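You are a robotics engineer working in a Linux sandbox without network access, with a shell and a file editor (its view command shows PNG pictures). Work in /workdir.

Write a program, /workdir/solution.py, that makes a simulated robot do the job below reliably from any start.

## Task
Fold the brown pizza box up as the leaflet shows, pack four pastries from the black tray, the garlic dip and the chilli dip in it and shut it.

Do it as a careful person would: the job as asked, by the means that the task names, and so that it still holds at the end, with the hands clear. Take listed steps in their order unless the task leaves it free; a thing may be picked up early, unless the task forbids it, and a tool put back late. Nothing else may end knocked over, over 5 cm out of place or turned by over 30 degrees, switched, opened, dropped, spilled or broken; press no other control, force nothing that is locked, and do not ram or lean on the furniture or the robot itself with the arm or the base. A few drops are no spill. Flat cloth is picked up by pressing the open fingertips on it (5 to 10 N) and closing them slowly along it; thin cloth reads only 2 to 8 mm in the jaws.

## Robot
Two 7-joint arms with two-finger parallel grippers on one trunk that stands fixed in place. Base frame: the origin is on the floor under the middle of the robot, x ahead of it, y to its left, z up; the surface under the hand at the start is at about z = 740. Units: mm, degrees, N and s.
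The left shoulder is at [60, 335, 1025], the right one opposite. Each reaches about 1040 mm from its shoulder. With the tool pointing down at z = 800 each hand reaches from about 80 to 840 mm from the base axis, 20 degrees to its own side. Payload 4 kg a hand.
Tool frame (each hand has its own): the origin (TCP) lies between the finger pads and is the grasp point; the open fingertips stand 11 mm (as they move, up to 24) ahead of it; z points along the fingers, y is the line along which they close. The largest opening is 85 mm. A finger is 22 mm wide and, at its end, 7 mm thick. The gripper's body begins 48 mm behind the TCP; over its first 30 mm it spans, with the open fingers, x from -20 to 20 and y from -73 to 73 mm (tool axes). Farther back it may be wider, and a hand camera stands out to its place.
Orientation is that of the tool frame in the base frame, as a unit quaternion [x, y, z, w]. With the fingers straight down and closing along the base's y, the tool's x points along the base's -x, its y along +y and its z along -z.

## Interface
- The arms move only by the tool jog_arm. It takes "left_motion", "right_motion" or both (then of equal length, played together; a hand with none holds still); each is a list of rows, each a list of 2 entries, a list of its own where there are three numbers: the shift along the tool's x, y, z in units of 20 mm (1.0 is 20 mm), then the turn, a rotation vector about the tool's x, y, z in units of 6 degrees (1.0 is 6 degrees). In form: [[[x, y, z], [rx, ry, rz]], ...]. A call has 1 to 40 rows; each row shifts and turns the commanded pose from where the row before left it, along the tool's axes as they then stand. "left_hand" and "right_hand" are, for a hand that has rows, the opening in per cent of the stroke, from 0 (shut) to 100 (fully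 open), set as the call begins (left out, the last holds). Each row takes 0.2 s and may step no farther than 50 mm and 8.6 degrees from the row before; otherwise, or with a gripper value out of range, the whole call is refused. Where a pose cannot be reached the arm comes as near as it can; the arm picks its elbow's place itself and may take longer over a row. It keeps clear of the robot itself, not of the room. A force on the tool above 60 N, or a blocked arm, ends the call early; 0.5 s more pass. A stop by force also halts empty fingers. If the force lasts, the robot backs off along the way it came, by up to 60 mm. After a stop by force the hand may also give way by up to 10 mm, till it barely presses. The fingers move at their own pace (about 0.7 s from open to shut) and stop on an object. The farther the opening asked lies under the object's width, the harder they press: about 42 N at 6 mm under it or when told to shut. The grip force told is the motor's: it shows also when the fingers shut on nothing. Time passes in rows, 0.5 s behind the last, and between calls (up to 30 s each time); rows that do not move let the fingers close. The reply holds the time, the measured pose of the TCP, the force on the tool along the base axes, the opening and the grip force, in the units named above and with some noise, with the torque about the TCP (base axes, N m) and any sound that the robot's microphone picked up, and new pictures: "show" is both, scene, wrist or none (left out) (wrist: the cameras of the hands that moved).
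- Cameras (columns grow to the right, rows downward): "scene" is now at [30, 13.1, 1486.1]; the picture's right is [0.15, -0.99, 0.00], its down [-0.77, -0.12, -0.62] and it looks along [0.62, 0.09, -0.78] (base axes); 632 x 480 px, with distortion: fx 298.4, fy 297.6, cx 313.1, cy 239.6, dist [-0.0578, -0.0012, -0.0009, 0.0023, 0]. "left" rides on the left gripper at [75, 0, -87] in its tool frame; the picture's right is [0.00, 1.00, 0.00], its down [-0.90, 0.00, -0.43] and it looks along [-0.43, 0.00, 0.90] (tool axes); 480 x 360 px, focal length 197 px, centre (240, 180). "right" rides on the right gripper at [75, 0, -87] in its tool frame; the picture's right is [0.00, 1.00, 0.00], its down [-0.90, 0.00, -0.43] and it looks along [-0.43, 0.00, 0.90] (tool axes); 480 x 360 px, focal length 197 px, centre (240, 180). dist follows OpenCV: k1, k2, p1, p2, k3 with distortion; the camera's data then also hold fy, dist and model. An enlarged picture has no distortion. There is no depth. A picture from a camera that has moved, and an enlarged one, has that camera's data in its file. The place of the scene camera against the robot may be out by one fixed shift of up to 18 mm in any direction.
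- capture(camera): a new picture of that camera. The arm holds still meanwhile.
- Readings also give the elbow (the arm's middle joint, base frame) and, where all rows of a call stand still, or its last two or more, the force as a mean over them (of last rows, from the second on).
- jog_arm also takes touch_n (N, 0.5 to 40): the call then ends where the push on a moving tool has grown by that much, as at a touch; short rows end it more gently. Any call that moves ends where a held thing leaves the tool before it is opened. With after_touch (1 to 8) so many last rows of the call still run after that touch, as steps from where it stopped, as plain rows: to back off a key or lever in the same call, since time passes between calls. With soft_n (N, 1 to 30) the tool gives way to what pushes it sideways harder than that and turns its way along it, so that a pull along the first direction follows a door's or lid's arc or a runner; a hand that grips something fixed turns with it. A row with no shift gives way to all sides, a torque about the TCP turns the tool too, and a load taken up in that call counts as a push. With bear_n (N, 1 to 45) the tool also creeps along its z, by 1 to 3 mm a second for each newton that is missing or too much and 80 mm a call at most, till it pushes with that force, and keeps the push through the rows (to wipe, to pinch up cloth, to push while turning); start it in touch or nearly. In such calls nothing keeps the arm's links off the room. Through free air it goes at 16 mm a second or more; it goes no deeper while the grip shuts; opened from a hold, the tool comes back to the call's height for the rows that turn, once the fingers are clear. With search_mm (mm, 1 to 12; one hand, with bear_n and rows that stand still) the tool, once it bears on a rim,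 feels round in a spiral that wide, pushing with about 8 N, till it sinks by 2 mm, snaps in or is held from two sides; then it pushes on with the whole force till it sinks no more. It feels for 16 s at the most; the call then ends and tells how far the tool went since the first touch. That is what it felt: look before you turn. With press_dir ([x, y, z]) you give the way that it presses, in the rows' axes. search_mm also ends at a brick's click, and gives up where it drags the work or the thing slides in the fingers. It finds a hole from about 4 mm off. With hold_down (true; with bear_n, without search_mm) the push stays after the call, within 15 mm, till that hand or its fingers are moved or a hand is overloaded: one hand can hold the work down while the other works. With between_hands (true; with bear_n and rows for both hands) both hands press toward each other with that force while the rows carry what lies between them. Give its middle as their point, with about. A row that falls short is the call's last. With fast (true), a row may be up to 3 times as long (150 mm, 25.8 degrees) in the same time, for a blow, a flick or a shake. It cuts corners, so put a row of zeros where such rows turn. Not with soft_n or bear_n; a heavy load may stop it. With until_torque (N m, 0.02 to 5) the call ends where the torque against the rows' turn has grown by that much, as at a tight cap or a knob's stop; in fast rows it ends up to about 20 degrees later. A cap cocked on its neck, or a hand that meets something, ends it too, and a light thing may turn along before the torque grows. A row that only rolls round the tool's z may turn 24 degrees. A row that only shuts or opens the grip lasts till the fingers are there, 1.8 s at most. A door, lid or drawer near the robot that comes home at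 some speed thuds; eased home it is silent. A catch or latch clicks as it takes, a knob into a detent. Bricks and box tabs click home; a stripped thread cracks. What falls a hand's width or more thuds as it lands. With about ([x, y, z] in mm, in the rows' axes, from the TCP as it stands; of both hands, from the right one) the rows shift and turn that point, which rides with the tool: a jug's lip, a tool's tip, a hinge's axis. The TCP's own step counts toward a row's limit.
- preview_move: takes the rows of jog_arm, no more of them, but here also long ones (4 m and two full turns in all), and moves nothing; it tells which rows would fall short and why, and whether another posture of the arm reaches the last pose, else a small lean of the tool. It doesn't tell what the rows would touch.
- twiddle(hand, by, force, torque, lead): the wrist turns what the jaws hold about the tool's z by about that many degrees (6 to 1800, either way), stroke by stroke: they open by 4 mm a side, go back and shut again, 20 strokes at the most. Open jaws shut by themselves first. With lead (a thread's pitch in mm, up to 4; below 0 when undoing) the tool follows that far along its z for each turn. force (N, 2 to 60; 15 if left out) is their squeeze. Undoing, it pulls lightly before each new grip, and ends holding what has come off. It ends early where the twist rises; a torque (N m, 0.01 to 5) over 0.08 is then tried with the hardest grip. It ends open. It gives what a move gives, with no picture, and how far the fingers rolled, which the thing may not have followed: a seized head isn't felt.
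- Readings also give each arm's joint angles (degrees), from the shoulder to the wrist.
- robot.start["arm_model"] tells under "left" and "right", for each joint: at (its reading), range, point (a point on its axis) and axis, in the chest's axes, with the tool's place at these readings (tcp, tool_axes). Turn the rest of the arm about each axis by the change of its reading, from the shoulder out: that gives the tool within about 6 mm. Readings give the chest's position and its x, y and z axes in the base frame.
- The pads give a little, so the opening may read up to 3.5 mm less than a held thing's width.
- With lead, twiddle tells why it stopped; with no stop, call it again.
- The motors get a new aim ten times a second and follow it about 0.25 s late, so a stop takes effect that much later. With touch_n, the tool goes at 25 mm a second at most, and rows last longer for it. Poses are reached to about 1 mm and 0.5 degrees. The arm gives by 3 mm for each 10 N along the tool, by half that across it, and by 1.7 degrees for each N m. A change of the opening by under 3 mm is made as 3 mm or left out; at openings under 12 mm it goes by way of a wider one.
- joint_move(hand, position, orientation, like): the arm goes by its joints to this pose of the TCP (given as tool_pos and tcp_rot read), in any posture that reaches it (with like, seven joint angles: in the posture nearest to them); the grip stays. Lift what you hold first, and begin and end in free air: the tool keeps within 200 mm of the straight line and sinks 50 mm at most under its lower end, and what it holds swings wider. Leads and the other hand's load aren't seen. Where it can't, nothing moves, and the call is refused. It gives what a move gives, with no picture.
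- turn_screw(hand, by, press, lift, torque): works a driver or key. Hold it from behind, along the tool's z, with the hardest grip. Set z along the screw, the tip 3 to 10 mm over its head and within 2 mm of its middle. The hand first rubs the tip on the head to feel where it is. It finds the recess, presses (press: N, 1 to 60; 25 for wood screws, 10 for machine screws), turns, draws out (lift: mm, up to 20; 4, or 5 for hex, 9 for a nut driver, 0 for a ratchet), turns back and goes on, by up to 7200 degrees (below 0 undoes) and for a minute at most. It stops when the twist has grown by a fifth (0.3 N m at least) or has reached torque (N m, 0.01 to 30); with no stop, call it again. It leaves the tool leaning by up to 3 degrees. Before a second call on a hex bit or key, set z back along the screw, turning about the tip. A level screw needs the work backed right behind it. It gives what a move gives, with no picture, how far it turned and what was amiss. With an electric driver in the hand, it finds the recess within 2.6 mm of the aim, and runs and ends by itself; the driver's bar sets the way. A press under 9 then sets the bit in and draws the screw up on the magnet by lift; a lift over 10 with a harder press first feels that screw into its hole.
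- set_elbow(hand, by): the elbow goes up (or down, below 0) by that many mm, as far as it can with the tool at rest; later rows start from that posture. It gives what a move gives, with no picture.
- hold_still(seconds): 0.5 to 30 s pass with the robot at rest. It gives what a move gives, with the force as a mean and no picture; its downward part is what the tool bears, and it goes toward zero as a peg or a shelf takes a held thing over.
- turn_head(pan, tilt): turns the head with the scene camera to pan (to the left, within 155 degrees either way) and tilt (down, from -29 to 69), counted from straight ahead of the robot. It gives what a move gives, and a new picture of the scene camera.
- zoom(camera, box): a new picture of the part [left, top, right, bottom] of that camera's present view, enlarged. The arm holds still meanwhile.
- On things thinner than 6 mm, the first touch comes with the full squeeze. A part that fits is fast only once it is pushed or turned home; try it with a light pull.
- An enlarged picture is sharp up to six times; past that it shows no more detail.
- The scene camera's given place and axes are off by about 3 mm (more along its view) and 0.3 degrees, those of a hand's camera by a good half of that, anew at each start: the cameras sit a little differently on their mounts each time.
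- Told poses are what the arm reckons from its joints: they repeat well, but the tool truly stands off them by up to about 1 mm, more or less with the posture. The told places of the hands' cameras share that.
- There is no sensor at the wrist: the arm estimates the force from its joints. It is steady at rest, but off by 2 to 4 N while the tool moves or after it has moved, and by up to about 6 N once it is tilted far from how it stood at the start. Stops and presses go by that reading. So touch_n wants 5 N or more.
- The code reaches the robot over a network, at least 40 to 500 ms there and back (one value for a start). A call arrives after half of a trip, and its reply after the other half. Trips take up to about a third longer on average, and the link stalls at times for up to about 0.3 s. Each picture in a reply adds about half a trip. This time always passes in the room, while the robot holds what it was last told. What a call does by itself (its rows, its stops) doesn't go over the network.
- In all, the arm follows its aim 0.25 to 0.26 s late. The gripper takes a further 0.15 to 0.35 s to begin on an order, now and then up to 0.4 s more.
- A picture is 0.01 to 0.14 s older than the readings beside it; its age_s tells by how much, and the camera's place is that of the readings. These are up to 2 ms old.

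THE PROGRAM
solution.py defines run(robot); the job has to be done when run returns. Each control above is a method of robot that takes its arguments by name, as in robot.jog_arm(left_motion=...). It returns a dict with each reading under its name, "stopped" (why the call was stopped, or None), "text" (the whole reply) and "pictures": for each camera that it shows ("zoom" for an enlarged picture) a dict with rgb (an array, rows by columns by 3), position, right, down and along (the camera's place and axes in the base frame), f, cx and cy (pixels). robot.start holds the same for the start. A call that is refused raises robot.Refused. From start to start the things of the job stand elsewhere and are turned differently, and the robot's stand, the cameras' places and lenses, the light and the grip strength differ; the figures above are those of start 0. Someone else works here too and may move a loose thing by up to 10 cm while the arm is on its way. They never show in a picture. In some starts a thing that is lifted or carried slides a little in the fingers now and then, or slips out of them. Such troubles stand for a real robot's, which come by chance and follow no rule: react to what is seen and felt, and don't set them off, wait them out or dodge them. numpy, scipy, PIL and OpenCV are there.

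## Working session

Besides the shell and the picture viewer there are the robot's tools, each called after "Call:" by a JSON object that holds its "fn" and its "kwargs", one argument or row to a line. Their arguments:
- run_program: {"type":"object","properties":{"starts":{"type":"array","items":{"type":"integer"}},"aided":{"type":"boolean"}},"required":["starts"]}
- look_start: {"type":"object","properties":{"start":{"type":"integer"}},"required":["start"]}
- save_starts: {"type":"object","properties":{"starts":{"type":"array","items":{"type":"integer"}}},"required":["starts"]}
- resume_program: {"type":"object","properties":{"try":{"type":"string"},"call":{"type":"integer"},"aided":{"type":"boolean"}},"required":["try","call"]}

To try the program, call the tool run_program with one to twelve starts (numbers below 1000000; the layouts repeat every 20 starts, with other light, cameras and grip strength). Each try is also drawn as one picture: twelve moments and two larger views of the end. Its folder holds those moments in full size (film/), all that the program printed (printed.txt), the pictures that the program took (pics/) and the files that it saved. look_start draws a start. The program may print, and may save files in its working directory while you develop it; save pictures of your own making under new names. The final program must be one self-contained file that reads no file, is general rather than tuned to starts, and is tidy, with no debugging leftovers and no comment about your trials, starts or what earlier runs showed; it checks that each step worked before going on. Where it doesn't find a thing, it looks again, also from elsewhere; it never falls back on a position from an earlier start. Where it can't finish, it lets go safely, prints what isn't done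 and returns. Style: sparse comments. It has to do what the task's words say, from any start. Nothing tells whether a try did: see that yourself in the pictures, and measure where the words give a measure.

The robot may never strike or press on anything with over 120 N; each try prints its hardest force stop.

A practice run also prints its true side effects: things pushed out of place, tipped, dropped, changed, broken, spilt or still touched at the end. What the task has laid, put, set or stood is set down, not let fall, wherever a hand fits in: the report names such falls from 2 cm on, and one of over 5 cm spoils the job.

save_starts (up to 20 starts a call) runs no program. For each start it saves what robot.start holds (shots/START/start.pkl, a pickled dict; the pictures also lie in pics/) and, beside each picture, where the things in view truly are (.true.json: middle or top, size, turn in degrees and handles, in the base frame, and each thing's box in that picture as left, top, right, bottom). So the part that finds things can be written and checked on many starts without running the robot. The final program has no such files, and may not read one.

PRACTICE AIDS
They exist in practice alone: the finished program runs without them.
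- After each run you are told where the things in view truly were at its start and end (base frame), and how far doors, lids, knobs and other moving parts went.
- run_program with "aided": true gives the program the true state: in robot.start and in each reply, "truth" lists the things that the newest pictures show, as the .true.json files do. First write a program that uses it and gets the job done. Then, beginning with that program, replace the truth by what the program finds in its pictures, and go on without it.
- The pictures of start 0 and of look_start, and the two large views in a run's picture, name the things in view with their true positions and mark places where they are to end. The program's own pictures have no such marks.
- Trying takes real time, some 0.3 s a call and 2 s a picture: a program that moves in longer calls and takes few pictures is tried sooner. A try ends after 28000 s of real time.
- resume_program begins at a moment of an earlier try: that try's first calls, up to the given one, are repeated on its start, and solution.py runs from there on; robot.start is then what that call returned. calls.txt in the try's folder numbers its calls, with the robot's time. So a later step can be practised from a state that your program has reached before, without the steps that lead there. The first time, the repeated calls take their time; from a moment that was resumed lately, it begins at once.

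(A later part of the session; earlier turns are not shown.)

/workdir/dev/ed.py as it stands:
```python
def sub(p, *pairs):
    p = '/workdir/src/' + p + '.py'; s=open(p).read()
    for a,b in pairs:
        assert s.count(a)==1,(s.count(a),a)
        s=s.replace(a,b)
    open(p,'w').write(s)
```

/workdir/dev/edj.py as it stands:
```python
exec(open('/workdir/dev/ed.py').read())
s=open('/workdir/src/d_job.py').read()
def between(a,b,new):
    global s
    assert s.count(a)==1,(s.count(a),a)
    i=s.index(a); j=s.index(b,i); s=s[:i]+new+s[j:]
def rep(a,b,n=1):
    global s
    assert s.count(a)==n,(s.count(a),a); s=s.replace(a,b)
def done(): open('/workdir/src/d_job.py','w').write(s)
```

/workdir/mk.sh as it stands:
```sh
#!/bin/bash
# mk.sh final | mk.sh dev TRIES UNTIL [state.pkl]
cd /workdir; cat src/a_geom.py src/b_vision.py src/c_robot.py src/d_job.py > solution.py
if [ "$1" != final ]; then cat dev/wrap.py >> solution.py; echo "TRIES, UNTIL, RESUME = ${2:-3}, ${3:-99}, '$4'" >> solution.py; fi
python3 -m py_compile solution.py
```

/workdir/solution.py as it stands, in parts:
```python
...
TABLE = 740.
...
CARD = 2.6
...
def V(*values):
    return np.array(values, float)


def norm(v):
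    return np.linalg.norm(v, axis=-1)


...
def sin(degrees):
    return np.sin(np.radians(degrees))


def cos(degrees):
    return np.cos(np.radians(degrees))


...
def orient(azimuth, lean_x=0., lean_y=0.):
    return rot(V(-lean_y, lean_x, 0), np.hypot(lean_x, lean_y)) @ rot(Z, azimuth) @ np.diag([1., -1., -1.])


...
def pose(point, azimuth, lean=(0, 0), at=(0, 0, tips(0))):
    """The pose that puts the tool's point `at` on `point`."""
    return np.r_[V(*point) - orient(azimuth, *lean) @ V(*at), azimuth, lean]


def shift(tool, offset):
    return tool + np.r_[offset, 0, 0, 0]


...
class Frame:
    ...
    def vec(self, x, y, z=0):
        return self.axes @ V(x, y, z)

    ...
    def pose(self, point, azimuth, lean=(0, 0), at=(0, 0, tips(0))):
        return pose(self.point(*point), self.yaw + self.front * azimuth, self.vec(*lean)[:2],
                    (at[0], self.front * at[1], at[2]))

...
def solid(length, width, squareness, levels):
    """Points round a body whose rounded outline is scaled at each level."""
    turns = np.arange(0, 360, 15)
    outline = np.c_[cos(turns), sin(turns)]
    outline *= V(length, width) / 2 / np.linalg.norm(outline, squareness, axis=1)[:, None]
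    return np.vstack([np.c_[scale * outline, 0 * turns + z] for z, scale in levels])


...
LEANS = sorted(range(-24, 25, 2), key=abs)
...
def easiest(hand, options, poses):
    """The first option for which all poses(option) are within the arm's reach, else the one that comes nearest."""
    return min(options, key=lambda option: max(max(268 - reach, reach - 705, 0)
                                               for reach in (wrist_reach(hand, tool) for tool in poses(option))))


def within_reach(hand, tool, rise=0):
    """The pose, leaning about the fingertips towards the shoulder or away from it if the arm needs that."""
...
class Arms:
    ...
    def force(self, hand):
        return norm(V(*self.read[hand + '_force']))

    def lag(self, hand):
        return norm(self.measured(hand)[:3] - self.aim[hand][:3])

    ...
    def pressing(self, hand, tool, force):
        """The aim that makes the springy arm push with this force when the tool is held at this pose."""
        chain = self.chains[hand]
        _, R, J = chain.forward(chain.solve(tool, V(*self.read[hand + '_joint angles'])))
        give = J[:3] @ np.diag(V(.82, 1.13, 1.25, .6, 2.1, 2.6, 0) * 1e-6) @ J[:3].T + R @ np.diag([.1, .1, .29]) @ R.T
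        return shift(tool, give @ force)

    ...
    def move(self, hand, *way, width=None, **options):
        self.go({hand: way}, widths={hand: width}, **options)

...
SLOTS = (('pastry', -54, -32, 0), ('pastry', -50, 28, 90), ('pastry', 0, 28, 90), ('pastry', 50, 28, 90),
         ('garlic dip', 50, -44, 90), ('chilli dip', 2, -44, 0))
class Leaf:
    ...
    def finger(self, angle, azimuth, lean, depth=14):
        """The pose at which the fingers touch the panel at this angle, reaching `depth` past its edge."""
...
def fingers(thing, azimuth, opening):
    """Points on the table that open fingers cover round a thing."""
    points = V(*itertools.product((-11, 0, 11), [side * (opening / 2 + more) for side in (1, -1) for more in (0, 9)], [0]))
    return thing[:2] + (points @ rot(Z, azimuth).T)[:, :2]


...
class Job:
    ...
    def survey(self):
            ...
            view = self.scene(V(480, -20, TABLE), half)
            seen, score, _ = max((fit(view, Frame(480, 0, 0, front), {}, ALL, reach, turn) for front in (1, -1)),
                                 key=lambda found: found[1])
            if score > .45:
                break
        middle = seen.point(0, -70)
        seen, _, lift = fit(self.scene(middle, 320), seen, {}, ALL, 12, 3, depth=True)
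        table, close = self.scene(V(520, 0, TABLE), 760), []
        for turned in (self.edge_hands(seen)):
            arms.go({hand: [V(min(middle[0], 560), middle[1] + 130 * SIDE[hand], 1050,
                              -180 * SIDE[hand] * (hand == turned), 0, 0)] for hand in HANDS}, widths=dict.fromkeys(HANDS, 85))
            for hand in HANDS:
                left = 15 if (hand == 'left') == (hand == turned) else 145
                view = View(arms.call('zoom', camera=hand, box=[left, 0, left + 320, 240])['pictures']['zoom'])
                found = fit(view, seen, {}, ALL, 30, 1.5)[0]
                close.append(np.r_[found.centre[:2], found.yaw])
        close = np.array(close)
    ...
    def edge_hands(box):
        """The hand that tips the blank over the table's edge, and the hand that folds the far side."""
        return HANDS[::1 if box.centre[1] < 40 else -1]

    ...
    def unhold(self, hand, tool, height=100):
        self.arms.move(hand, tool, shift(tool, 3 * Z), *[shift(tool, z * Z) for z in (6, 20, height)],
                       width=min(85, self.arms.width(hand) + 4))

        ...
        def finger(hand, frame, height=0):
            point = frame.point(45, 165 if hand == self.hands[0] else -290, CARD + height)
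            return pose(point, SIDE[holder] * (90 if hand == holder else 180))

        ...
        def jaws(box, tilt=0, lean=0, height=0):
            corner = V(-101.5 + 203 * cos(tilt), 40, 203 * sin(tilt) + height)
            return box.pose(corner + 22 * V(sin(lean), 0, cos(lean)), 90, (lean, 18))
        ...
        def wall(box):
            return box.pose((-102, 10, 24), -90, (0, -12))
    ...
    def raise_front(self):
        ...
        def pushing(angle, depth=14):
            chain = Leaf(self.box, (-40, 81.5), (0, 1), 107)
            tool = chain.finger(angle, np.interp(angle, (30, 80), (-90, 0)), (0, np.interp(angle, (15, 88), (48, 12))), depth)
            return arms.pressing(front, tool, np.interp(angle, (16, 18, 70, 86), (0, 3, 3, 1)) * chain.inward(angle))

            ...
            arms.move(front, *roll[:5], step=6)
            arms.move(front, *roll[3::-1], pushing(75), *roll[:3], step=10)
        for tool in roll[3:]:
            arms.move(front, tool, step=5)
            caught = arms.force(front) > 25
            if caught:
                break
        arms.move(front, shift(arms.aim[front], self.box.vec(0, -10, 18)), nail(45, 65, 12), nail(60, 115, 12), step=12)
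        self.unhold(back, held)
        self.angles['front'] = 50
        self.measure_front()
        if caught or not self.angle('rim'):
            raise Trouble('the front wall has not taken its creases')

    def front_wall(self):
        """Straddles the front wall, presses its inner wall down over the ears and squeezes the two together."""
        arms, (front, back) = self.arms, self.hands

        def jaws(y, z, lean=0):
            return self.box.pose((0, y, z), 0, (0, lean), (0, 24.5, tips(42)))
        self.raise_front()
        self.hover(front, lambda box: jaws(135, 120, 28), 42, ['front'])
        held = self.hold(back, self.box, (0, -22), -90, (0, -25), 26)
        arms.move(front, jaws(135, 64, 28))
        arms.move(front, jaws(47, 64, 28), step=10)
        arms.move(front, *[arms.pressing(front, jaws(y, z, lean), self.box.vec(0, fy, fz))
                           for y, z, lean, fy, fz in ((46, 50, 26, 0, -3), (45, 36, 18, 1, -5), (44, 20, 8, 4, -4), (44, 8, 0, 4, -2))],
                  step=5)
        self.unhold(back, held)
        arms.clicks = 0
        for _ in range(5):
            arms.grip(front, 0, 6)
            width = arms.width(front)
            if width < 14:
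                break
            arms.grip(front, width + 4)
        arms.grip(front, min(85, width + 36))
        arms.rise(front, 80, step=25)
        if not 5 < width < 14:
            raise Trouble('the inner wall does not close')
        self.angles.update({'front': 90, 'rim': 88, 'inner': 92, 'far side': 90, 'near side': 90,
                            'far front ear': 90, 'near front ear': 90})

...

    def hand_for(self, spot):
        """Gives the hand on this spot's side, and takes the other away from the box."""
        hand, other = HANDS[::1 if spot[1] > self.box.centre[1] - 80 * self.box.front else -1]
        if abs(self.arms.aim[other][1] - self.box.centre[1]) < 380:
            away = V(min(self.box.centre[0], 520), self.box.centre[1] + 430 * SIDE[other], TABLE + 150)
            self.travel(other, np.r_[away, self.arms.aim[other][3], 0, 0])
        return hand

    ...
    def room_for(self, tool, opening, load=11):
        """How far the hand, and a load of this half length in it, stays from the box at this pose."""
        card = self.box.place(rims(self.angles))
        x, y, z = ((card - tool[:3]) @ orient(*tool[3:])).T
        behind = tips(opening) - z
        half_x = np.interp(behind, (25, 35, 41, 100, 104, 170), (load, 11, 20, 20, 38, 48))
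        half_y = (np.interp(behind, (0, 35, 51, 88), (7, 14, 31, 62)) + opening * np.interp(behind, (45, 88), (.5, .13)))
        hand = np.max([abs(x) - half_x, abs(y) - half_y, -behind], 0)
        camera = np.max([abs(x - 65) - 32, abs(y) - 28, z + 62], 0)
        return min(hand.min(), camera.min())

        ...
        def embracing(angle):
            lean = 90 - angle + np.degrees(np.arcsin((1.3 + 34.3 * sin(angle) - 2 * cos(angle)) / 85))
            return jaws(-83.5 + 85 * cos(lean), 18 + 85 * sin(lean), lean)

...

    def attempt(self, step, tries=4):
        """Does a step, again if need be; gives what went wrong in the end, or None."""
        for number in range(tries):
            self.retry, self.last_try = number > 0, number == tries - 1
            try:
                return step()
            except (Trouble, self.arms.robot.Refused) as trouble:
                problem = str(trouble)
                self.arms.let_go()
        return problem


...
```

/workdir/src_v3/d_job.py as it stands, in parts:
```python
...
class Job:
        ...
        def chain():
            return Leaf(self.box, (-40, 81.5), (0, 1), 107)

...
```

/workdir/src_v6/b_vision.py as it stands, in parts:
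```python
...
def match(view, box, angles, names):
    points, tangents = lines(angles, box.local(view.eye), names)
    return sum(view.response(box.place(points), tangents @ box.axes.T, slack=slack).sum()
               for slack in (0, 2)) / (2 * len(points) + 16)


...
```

```bash
cd /workdir && sed -n '172,357p' src/b_vision.py; awk 'length>120{print FILENAME":"FNR": "length}' src/*.py | tr '\n' ' '; python3 -m pyflakes --version; python3 -m pycodestyle --version
```

```text
class Room:
    """How far each place on the table is from the things that stand on it."""
    STEP = 2.5

    def __init__(self, view, edge):
        xs, ys = np.arange(edge + 8, edge + 600, self.STEP), span(650, self.STEP)
        picture, valid = view.plan(xs, ys, TABLE + 6)
        warmth = cv2.blur(picture[..., 0] - picture[..., 2], (2, 2))
        plain = np.uint8(valid & (warmth < .35 * np.median(warmth[valid])))
        plain, taken = cv2.morphologyEx(plain, cv2.MORPH_OPEN, np.ones((3, 3))), np.zeros_like(plain)
        for outline in cv2.findContours(plain, cv2.RETR_EXTERNAL, cv2.CHAIN_APPROX_SIMPLE)[0]:
            if cv2.contourArea(outline) * self.STEP ** 2 > 4000:
                cv2.fillConvexPoly(taken, cv2.convexHull(outline), 1)
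        taken = np.pad(taken, ((80, 0), (0, 0)))
        outside, inside = (cv2.distanceTransform(mask, cv2.DIST_L2, 5) for mask in (1 - taken, taken))
        self.corner, self.free = V(xs[0] - 80 * self.STEP, ys[0]), (outside - inside) * self.STEP

    def clearance(self, points):
        cells = np.clip((points[..., :2] - self.corner) / self.STEP + .5, 0, V(*self.free.shape) - 1).astype(int)
        return self.free[cells[..., 0], cells[..., 1]].min(-1)


# A thing on the table is [x, y, heading, how it lies]; one on its side is rolled a quarter turn about its heading.
UPRIGHT, ON_SIDE, UPSIDE_DOWN = range(3)


def gap(points, things):
    """The least distance from these points to any of these things."""
    least = np.inf
    for kind, thing in things:
        core, radius = ((23, 8), 10) if kind == 'pastry' else ((0, 0), 22)
        beyond = abs((points - thing[:2]) @ rot(Z, thing[2])[:2, :2]) - core
        least = min(least, norm(np.maximum(beyond, 0)).min() - radius)
    return least


def peaks(score, least, apart):
    found, score = [], score.copy()
    while score.max() > least and len(found) < 14:
        i, j = np.unravel_index(score.argmax(), score.shape)
        found.append((i, j))
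        cv2.circle(score, (int(j), int(i)), apart, -1, -1)
    return found


def striped(view, thing):
    """Whether three dark stripes, no redder than the crust between them, lie across this place."""
    slant, across = np.meshgrid(span(25.3, 2.1), span(9, 3), indexing='ij')
    grid = np.stack([slant - .45 * across, across, 0 * across], -1) @ rot(Z, thing[2]).T + V(*thing[:2], TABLE + 25)
    profile = view.sample(view.rgb, grid).mean(1) + 1
    red, yellowness = profile[:, 0], profile[:, 1] / profile[:, 0]
    dark = [k + red[k:k + 3].argmin() for k in (3, 11, 19)]
    contrast = np.log((np.minimum(red[:-1:8], red[8::8]) + 20) / (red[dark] + 20))
    tint = yellowness[dark] - np.minimum(np.maximum(yellowness[:-1:8], yellowness[8::8]), .8)
    return contrast.min() > .1 and contrast.mean() > .25 and tint.min() > -.085


def find_pastries(view, xs, ys):
    """The upright pastries, known by their three slanted stripes."""
    step = xs[1] - xs[0]
    picture, valid = view.plan(xs, ys, TABLE + 25)
    light = np.log(picture[..., 0] + 20)
    golden = (picture[..., 0] - picture[..., 2]) / (picture.sum(2) + 30)
    x, y = np.meshgrid(span(32, step), span(32, step), indexing='ij')
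    turns, scores = np.arange(0, 180, 7.5), []
    for turn in turns:
        along, across = x * cos(turn) + y * sin(turn), y * cos(turn) - x * sin(turn)
        slant = along + .45 * across
        top = np.float32((abs(slant) < 25) & (abs(along) < 27) & (abs(across) < 12.5))
        top /= top.sum()
        stripes = np.exp(-(wrap(slant, 16.8) / 2.2) ** 2 / 2)
        stripes = (top * stripes).sum() - stripes
        stripes = np.float32(top * stripes / np.sqrt((top * stripes ** 2).sum()))
        spread = cv2.filter2D(light ** 2, -1, top) - cv2.filter2D(light, -1, top) ** 2
        scores.append(cv2.filter2D(light, -1, stripes) / np.sqrt(abs(spread) + .006))
    scores, found = np.array(scores), []
    for i, j in peaks(scores.max(0) * valid * (cv2.GaussianBlur(golden, (0, 0), 6 / step) > .1), .5, int(30 / step)):
        k = scores[:, i, j].argmax()
        before, best, after = scores[[k - 1, k, (k + 1) % len(turns)], i, j]
        thing = V(xs[i], ys[j], turns[k] + 3.75 * (after - before) / (2 * best - before - after + 1e-6), UPRIGHT)
        if striped(view, thing) and gap(thing[None, :2], [('pastry', other) for other in found]) > 13:
            found.append(thing)
    return found


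def find_dips(view, xs, ys, channel):
    """The round lids of this pure colour; their print and glare are filled in."""
    step = xs[1] - xs[0]
    picture, valid = view.plan(xs, ys, TABLE + 28)
    ratio = picture[..., channel] / (np.delete(picture, channel, 2).max(2) + 12)
    coloured, lid = np.uint8(valid & (ratio > (1.8, 1.1)[channel])), np.zeros(valid.shape, np.float32)
    for outline in cv2.findContours(coloured, cv2.RETR_EXTERNAL, cv2.CHAIN_APPROX_SIMPLE)[0]:
        cv2.fillConvexPoly(lid, cv2.convexHull(outline), 1)
    radius = np.hypot(*np.meshgrid(span(30, step), span(30, step)))
    disc = np.float32(np.clip((22.5 - radius) / 2, -1, 1) * (radius < 29))
    score = cv2.filter2D(lid, -1, disc / disc[disc > 0].sum())
    return [V(xs[i], ys[j], 0, UPRIGHT) for i, j in peaks(score, .45, int(35 / step))]


def solid(length, width, squareness, levels):
    """Points round a body whose rounded outline is scaled at each level."""
    turns = np.arange(0, 360, 15)
    outline = np.c_[cos(turns), sin(turns)]
    outline *= V(length, width) / 2 / np.linalg.norm(outline, squareness, axis=1)[:, None]
    return np.vstack([np.c_[scale * outline, 0 * turns + z] for z, scale in levels])


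def silhouettes(kind, turn, lie, eye, step):
    """Masks of a pastry, or of a dip's lid and tub, as seen from `eye` on a level plane 15 mm over the table."""
    if kind == 'pastry':
        parts, roll = [solid(66, 36, 4, ((-11.5, .93), (-5, 1), (4, .97), (11.5, .65)))], 90 * lie
    else:
        parts, roll = [solid(44, 44, 2, ((8, 1), (12.5, 1))), solid(44, 44, 2, ((-12.5, .8), (8, .94)))], (0, 79, 180)[lie]
    R, half, masks = rot(Z, turn) @ rot(X, roll), int(50 / step), []
    level = 15 + (np.vstack(parts) @ R[2]).min()
    for part in parts:
        part = part @ R.T - level * Z
        seen = eye[:2] + (part[:, :2] - eye[:2]) * eye[2] / (eye[2] - part[:, 2:])
        hull = cv2.convexHull(np.int32((seen[:, ::-1] / step + half) * 16))
        masks.append(cv2.fillConvexPoly(np.zeros((2 * half + 1,) * 2, np.uint8), hull, 1, shift=4))
    if kind != 'pastry':
        hidden = int(R[:, 2] @ eye > 0)
        masks[hidden] &= 1 - masks[1 - hidden]
    return masks


def colours(kind, picture):
    """Maps of a pastry's crust, or of a dip's lid and its white tub."""
    logs = np.log(picture + 20)
    if kind == 'pastry':
        return [np.clip(logs[..., 0] - logs[..., 2], .3, 1.3)]
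    channel = int(kind == 'garlic dip')
    pure = logs[..., channel] - np.delete(logs, channel, 2).max(2)
    white = np.clip(1.5 - 5 * np.ptp(logs, axis=2), 0, 1) * np.clip((picture[..., 2] - 70) / 50, 0, 1)
    return [np.clip((pure - (.3, -.03)[channel]) / (.4, .2)[channel], 0, 1), white / 2]


def find_lying(kind, view, xs, ys):
    """Things that lie any way up, known by their outlines."""
    step, eye = xs[1] - xs[0], view.eye - V(xs.mean(), ys.mean(), TABLE + 15)
    picture, valid = view.plan(xs, ys, TABLE + 15)
    valid = cv2.erode(np.uint8(valid), np.ones((int(40 / step),) * 2))
    maps, turns, scores = colours(kind, picture), np.arange(0, 360, 7.5), []
    flat = [(turn, UPSIDE_DOWN) for turn in turns[:24]] if kind == 'pastry' else [(0, UPRIGHT), (0, UPSIDE_DOWN)]
    poses = flat + [(turn, ON_SIDE) for turn in turns]
    for turn, lie in poses:
        masks = silhouettes(kind, turn, lie, eye, step)
        window = np.float32(cv2.distanceTransform(1 - np.max(masks, 0), cv2.DIST_L2, 3) * step < 7)
        count, product, spread, size = window.sum(), 0, 0, 0
        for colour, mask, weight in zip(maps, masks, (1, .5)):
            kernel = np.float32(weight * window * (mask - mask.sum() / count))
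            product += cv2.filter2D(colour, -1, kernel)
            spread += cv2.filter2D(colour ** 2, -1, window) - cv2.filter2D(colour, -1, window) ** 2 / count
            size += (kernel ** 2).sum()
        scores.append(product / np.sqrt(size * (spread + .004 * count)))
    scores = np.array(scores)
    return [V(xs[i], ys[j], *poses[scores[:, i, j].argmax()]) for i, j in peaks(scores.max(0) * valid, .58, int(33 / step))]


def golden(view, thing):
    """Whether a bright, yellow patch at this place is warmer than what lies round it and ends where a pastry would."""
    along, across = np.meshgrid(V(-44, -40, -26, -8, 8, 26, 40, 44), span(10, 5), indexing='ij')
    grid = np.stack([along, across, 0 * along], -1) @ rot(Z, thing[2]).T + V(*thing[:2], TABLE + 15)
    logs = np.log(view.sample(view.rgb, grid).mean(1) + 20)
    inside, ends = logs[2:6].mean(0), V(logs[:2].mean(0), logs[6:].mean(0))
    around = np.log(view.plan(thing[0] + span(70, 5), thing[1] + span(70, 5))[0].reshape(-1, 3) + 20)
    warmth, lit = inside[0] - inside[2], around[around[:, 0] > min(inside[0], around[:, 0].max()) - .5]
    return (norm(inside - ends).min() > .14 and inside[0] > np.percentile(around[:, 0], 75) - .45
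            and warmth > np.median(lit[:, 0] - lit[:, 2]) + .11 and inside[1] - inside[2] > .62 * warmth)


def find(kind, view, xs, ys, fallen=False):
    """The upright things of this kind in the picture and, if one may have fallen, the others too."""
    upright = find_pastries(view, xs, ys) if kind == 'pastry' else find_dips(view, xs, ys, int(kind == 'garlic dip'))
    lying = find_lying(kind, view, xs, ys) if fallen else []
    if kind != 'pastry':
        return lying[:1] or upright
    return upright + [thing for thing in lying
                      if golden(view, thing) and gap(thing[None, :2], [(kind, other) for other in upright]) > 10]


def alike(before, now):
    """How well what lies between the fingers agrees in two pictures of a hand's camera."""
    before, now = (cv2.GaussianBlur(view.light, (0, 0), 1.2) - cv2.GaussianBlur(view.light, (0, 0), 6)
                   for view in (before, now))
    return cv2.matchTemplate(now[160:264, 215:265], before[174:250, 220:260], cv2.TM_CCOEFF_NORMED).max()
src/b_vision.py:284: 123 src/b_vision.py:328: 124 src/c_robot.py:110: 121 src/c_robot.py:126: 121 src/c_robot.py:169: 123 src/d_job.py:44: 123 src/d_job.py:102: 121 src/d_job.py:117: 127 src/d_job.py:269: 125 src/d_job.py:352: 123 src/d_job.py:354: 129 src/d_job.py:368: 153 src/d_job.py:370: 124 src/d_job.py:383: 126 src/d_job.py:427: 126 src/d_job.py:478: 136 src/d_job.py:515: 124 src/d_job.py:524: 123 src/d_job.py:527: 122 src/d_job.py:638: 127 src/d_job.py:656: 126 src/d_job.py:687: 124 src/d_job.py:711: 121 src/d_job.py:881: 121 src/d_job.py:913: 122 src/d_job.py:941: 125 src/d_job.py:950: 126 src/d_job.py:954: 127 src/d_job.py:956: 124 
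python3.13: No module named pyflakes
python3.13: No module named pycodestyle
```

```bash
cd /workdir && cat > dev/wrapl.py <<'E'
import ast,re,glob
for f in sorted(glob.glob('/workdir/src/*.py')):
    src=open(f).read(); out=[]; stack=[]
    for line in src.split('\n'):
        while True:
            st=list(stack); cands=[]; q=None
            for i,c in enumerate(line):
                if q:
                    if c==q: q=None
                    continue
                if c in '\'"': q=c
                elif c=='#': break
                elif c in '([{': st.append(i+1)
                elif c in ')]}' and st: st.pop()
                elif c==' ' and st and line[:i].strip():
                    rest=line[i+1:]
                    if line[i-1]==',' or re.match(r'(for|if|and|or) ',rest): cands.append((len(st),i,st[-1],rest.startswith('for ')))
            if len(line)<=120: stack=st; out.append(line); break
            ok=[c for c in cands if 45<c[1]<=120 and c[2]+len(line)-c[1]-1<=120]
            if not ok: print('MANUAL',f,line); stack=st; out.append(line); break
            d,i,col,_=min(ok,key=lambda c:(c[0],-c[3],-c[1]))
            out.append(line[:i]); print(line[:i]); print(' '*col+line[i+1:])
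            st=list(stack); q=None
            for k,c in enumerate(line[:i]):
                if q:
                    if c==q: q=None
                elif c in '\'"': q=c
                elif c in '([{': st.append(k+1)
                elif c in ')]}' and st: st.pop()
            stack=st; line=' '*col+line[i+1:]
    new='\n'.join(out); assert ast.dump(ast.parse(new))==ast.dump(ast.parse(src)); open(f,'w').write(new)
E
python3 dev/wrapl.py
```

```text
        parts, roll = [solid(44, 44, 2, ((8, 1), (12.5, 1))), solid(44, 44, 2, ((-12.5, .8), (8, .94)))], (0, 79,
                                                                                                           180)[lie]
    return [V(xs[i], ys[j], *poses[scores[:, i, j].argmax()])
            for i, j in peaks(scores.max(0) * valid, .58, int(33 / step))]
MANUAL /workdir/src/c_robot.py         return [(R.T @ step / 20).tolist(), (Rotation.from_matrix(R.T @ orient(*tool[3:])).as_rotvec(True) / 6).tolist()]
            short = 'out of reach' in reply['text'] or any(self.lag(hand) > 8 + 1.1 * self.force(hand)
                                                           for hand in hands)
                    self.move(hand, within_reach(hand,
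                                                 shift(self.aim[hand], max(0, TABLE + 160 - self.aim[hand][2]) * Z)))
    points = V(*itertools.product((-11, 0, 11), [side * (opening / 2 + more) for side in (1, -1) for more in (0, 9)],
                                  [0]))
MANUAL /workdir/src/d_job.py         """Finds the blank, the table's edge and the things round it, and sets the scene camera by the hands' cameras."""
                              -180 * SIDE[hand] * (hand == turned), 0, 0)] for hand in HANDS},
                    widths=dict.fromkeys(HANDS, 85))
            way = [start.moved(*1.1 * (frame.centre - start.centre)[:2], 1.1 * (frame.yaw - start.yaw))
                   for frame in way[1:]]
        lean = easiest(folder, [(-12, -k) for k in (15, 10, 5)],
                       lambda lean: [shift(side().finger(20, 0, lean), -12 * X)])
        self.arms.go({holder: [side().box.pose((15, 25, 110), 0, (3, 2))],
                      folder: [shift(side().finger(20, 0, lean), 100 * Z)]})
MANUAL /workdir/src/d_job.py             return self.box.pose(V(104 * sx, 79 * sy, np.interp(angle, (55, 100), (18, 26))) + 35 * along - (half + CARD / 2) * ahead, 0, (lean, 3 * sy))
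        lean = easiest(hand, LEANS, lambda lean: [finger(start, lean), finger(0, lean),
                                                  shift(finger(start, lean), 55 * Z)])
                              holder: [self.box.pose((0, -140 * sy, 100), 90, (0, -8 * sy))]},
                             widths={folder: 0, holder: 85})
            tool = chain.finger(angle, np.interp(angle, (30, 80), (-90, 0)), (0, np.interp(angle, (15, 88), (48, 12))),
                                depth)
                           for y, z, lean, fy,
                           fz in ((46, 50, 26, 0, -3), (45, 36, 18, 1, -5), (44, 20, 8, 4, -4), (44, 8, 0, 4, -2))],
MANUAL /workdir/src/d_job.py         """Pinches the front wall of the standing or tipped box. Gives the grip's pose for any tip about the back crease."""
        self.pinch(hand, lambda box: jaws(box, lean, self.angle('floor')), 40, 5, 14,
                   ['back'] * (not self.angle('floor')))
            arms.move(hand, shift(jaws(self.box, lean), Z), shift(jaws(goal, lean), Z), jaws(goal, lean), step=12,
                      turn=3)
        arms.go({holder: [self.box.pose((*spot, 175), 90, slant)],
                 folder: [shift(leaf().finger(25, azimuth, lean), 165 * Z)]},
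        return sorted((thing for thing in things if thing[0] > self.edge
                       and all(norm(thing[:2] - at) > 20 for at in packed)),
        yield from (self.look_from_above(kind, self.box.point(x, y))
                    for x, y in ((0, 0), (160, 0), (160, -230), (0, -330)))
        half_y = (np.interp(behind, (0, 35, 51, 88), (7, 14, 31, 62)) + opening * np.interp(behind, (45, 88),
                                                                                            (.5, .13)))
            thing, tool = self.take(hand, kind, thing,
                                    self.box.yaw + self.box.front * azimuth * (hand == self.hands[0]))
            return jaws(-81.5 + radius * sin(angle) - off * cos(angle), 52.3 + radius * cos(angle) + off * sin(angle),
                        48)
        arms.move(back, shift(embracing(90), self.box.vec(0, -6, 6)), shift(embracing(90), self.box.vec(0, -20, 30)),
                  step=5)
        return [('find the blank', self.survey), ('fold the far side', self.far_side),
                ('fold the near side', self.near_side),
                *[(f'fold the {name}', functools.partial(self.lid_panel, name))
                  for name in ('near wing', 'far wing', 'flap')],
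                *[(f'pack a {slot[0]}', functools.partial(self.pack, slot)) for slot in SLOTS],
                ('shut the lid', self.shut)]
```

```bash
cd /workdir && cat > /tmp/e.py <<'E'
exec(open('/workdir/dev/edj.py').read())
sub('b_vision', ("""        parts, roll = [solid(44, 44, 2, ((8, 1), (12.5, 1))), solid(44, 44, 2, ((-12.5, .8), (8, .94)))], (0, 79,
                                                                                                           180)[lie]
""", """        parts = [solid(44, 44, 2, ((8, 1), (12.5, 1))), solid(44, 44, 2, ((-12.5, .8), (8, .94)))]
        roll = (0, 79, 180)[lie]
"""))
sub('c_robot', ("""        return [(R.T @ step / 20).tolist(), (Rotation.from_matrix(R.T @ orient(*tool[3:])).as_rotvec(True) / 6).tolist()]
""", """        turn = Rotation.from_matrix(R.T @ orient(*tool[3:])).as_rotvec(True)
        return [(R.T @ step / 20).tolist(), (turn / 6).tolist()]
"""))
sub('c_robot', ("""            short = 'out of reach' in reply['text'] or any(self.lag(hand) > 8 + 1.1 * self.force(hand)
                                                           for hand in hands)
""", """            short = ('out of reach' in reply['text']
                     or any(self.lag(hand) > 8 + 1.1 * self.force(hand) for hand in hands))
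"""))
sub('c_robot', ("""                    self.move(hand, within_reach(hand,
                                                 shift(self.aim[hand], max(0, TABLE + 160 - self.aim[hand][2]) * Z)))
""", """                    above = shift(self.aim[hand], max(0, TABLE + 160 - self.aim[hand][2]) * Z)
                    self.move(hand, within_reach(hand, above))
"""))
between("""    points = V(*itertools.product((-11, 0, 11), [side""", """    return thing[:2] + (points""", """    across = [side * (opening / 2 + more) for side in (1, -1) for more in (0, 9)]
    points = V(*itertools.product((-11, 0, 11), across, [0]))
""")
rep("Finds the blank, the table's edge and the things round it, and sets the scene camera by the hands' cameras.", "Finds the blank, the table's edge and what stands round it; sets the scene camera by the hands' cameras.")
rep("for turned in (self.edge_hands(seen)):", "for turned in self.edge_hands(seen):")
rep("""            return self.box.pose(V(104 * sx, 79 * sy, np.interp(angle, (55, 100), (18, 26))) + 35 * along - (half + CARD / 2) * ahead, 0, (lean, 3 * sy))
""", """            crease = V(104 * sx, 79 * sy, np.interp(angle, (55, 100), (18, 26)))
            return self.box.pose(crease + 35 * along - (half + CARD / 2) * ahead, 0, (lean, 3 * sy))
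""")
rep("""        lean = easiest(hand, LEANS, lambda lean: [finger(start, lean), finger(0, lean),
                                                  shift(finger(start, lean), 55 * Z)])
""", """        lean = easiest(hand, LEANS,
                       lambda lean: [finger(start, lean), finger(0, lean), shift(finger(start, lean), 55 * Z)])
""")
between("""            tool = chain.finger(angle, np.interp(angle, (30, 80), (-90, 0))""", """            return arms.pressing(front, tool, np.interp(angle, (16, 18""", """            azimuth, lean = np.interp(angle, (30, 80), (-90, 0)), np.interp(angle, (15, 88), (48, 12))
            tool = chain.finger(angle, azimuth, (0, lean), depth)
""")
between("""        arms.move(front, *[arms.pressing(front, jaws(y, z, lean), self.box.vec(0, fy, fz))""", """        self.unhold(back, held)
        arms.clicks = 0""", """        down = ((46, 50, 26, 0, -3), (45, 36, 18, 1, -5), (44, 20, 8, 4, -4), (44, 8, 0, 4, -2))
        arms.move(front, *[arms.pressing(front, jaws(y, z, lean), self.box.vec(0, fy, fz))
                           for y, z, lean, fy, fz in down], step=5)
""")
rep("Pinches the front wall of the standing or tipped box. Gives the grip's pose for any tip about the back crease.", "Pinches the front wall. Gives the grip's pose as a function of the box's tip about its back crease.")
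rep("""            arms.move(hand, shift(jaws(self.box, lean), Z), shift(jaws(goal, lean), Z), jaws(goal, lean), step=12,
                      turn=3)
""", """            arms.move(hand, shift(jaws(self.box, lean), Z), shift(jaws(goal, lean), Z), jaws(goal, lean),
                      step=12, turn=3)
""")
between("""        return sorted((thing for thing in things if thing[0] > self.edge""", """
    def hand_for""", """        loose = [thing for thing in things if thing[0] > self.edge and all(norm(thing[:2] - at) > 20 for at in packed)]
        return sorted(loose, key=lambda thing: norm(thing[:2] - middle[:2]))
""")
between("""        half_y = (np.interp""", """        hand = np.max([abs(x) - half_x""", """        half_y = np.interp(behind, (0, 35, 51, 88), (7, 14, 31, 62)) + opening * np.interp(behind, (45, 88), (.5, .13))
""")
rep("""            return jaws(-81.5 + radius * sin(angle) - off * cos(angle), 52.3 + radius * cos(angle) + off * sin(angle),
                        48)
""", """            y, z = radius * sin(angle) - off * cos(angle), radius * cos(angle) + off * sin(angle)
            return jaws(y - 81.5, z + 52.3, 48)
""")
rep("""        arms.move(back, shift(embracing(90), self.box.vec(0, -6, 6)), shift(embracing(90), self.box.vec(0, -20, 30)),
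                  step=5)
""", """        arms.move(back, *[shift(embracing(90), self.box.vec(0, y, z)) for y, z in ((-6, 6), (-20, 30))], step=5)
""")
between("""        return [('find the blank'""", """    def attempt""", """        return [('find the blank', self.survey),
                ('fold the far side', self.far_side),
                ('fold the near side', self.near_side),
                ('fold the ears', self.ears),
                ('fold the front wall', self.front_wall),
                ('lock the tabs', self.lock_front),
                ('raise the back wall', self.back_wall),
                ('crease the lid', self.lay_on_lid),
                *[(f'fold the {name}', functools.partial(self.lid_panel, name))
                  for name in ('near wing', 'far wing', 'flap')],
                ('stand the box up', self.stand_up),
                *[(f'pack a {slot[0]}', functools.partial(self.pack, slot)) for slot in SLOTS],
                ('shut the lid', self.shut)]

""")
done()
E
python3 /tmp/e.py && ./mk.sh final && awk 'length>120{print FILENAME":"FNR": "length}' solution.py; python3 - <<'E'
import ast,re,collections
src=open('/workdir/solution.py').read(); t=ast.parse(src)
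words=collections.Counter(re.findall(r'\w+',src))
print('unused defs',[n.name for n in ast.walk(t) if isinstance(n,(ast.FunctionDef,ast.ClassDef)) and words[n.name]<2])
print('unused globals',[x.id for n in t.body if isinstance(n,ast.Assign) for x in ast.walk(n.targets[0]) if isinstance(x,ast.Name) and words[x.id]<2])
for f in ast.walk(t):
    if isinstance(f,ast.FunctionDef):
        st={x.id for x in ast.walk(f) if isinstance(x,ast.Name) and isinstance(x.ctx,ast.Store)}|{a.arg for a in f.args.args}
        ld={x.id for x in ast.walk(f) if isinstance(x,ast.Name) and isinstance(x.ctx,ast.Load)}
        if st-ld-{'_','self'}: print(f.name,st-ld-{'_','self'})
print(len(src.split('\n')),'lines'); print([l.strip() for l in src.split('\n') if '#' in l])
E
```

```text
unused defs []
unused globals []
grip_lightly {'kind'}
1726 lines
["PLATE = 163.  # The front edge of the robot's own plate, which is level with the table.", "# A tool pose is [x, y, z, azimuth of the hand's camera, lean of the wrist to +x, to +y].", '# A thing on the table is [x, y, heading, how it lies]; one on its side is rolled a quarter turn about its heading.', '# What must be clear of other things while the walls are folded, and while the lid is: card and fingers.', "# Kind, x, y and the hand's azimuth in the box.", '# Half a roll first: with the rim bent, the inner wall comes down on the ears without pushing them in.', '# The flap stays short of square: pressing on the front wall, it keeps the lid shut.', '# An empty hand must not come down on what it has lost.']
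```

```bash
cd /workdir && cp -r src src_v7 && grep -n "grip_lightly" src/*.py && grep -n "def attempt" -A32 src/d_job.py && cat mk.sh && wc -l src/*
```

```text
src/d_job.py:747:    def grip_lightly(self, hand, kind, tool, opening, width):
src/d_job.py:792:        self.grip_lightly(hand, kind, held(-35, before), width + 16, width)
src/d_job.py:844:                self.grip_lightly(hand, kind, tool, opening, width)
src/d_job.py:855:            self.grip_lightly(hand, kind, tool, opening, width)
979:    def attempt(self, step, tries=4):
980-        """Does a step, again if need be; gives what went wrong in the end, or None."""
981-        for number in range(tries):
982-            self.retry, self.last_try = number > 0, number == tries - 1
983-            try:
984-                return step()
985-            except (Trouble, self.arms.robot.Refused) as trouble:
986-                problem = str(trouble)
987-                self.arms.let_go()
988-        return problem
989-
990-
991-def run(robot):
992-    job = Job(robot)
993-    steps = job.steps()
994-    for done, (name, step) in enumerate(steps):
995-        problem = job.attempt(step)
996-        if problem:
997-            print(f"Could not {name}: {problem}. Not done: {'; '.join(name for name, _ in steps[done:])}.")
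998-            return
999-    print('The box is folded, packed and shut.')
#!/bin/bash
# mk.sh final | mk.sh dev TRIES UNTIL [state.pkl]
cd /workdir; cat src/a_geom.py src/b_vision.py src/c_robot.py src/d_job.py > solution.py
if [ "$1" != final ]; then cat dev/wrap.py >> solution.py; echo "TRIES, UNTIL, RESUME = ${2:-3}, ${3:-99}, '$4'" >> solution.py; fi
python3 -m py_compile solution.py
  194 src/a_geom.py
  359 src/b_vision.py
  173 src/c_robot.py
  999 src/d_job.py
 1725 total
```

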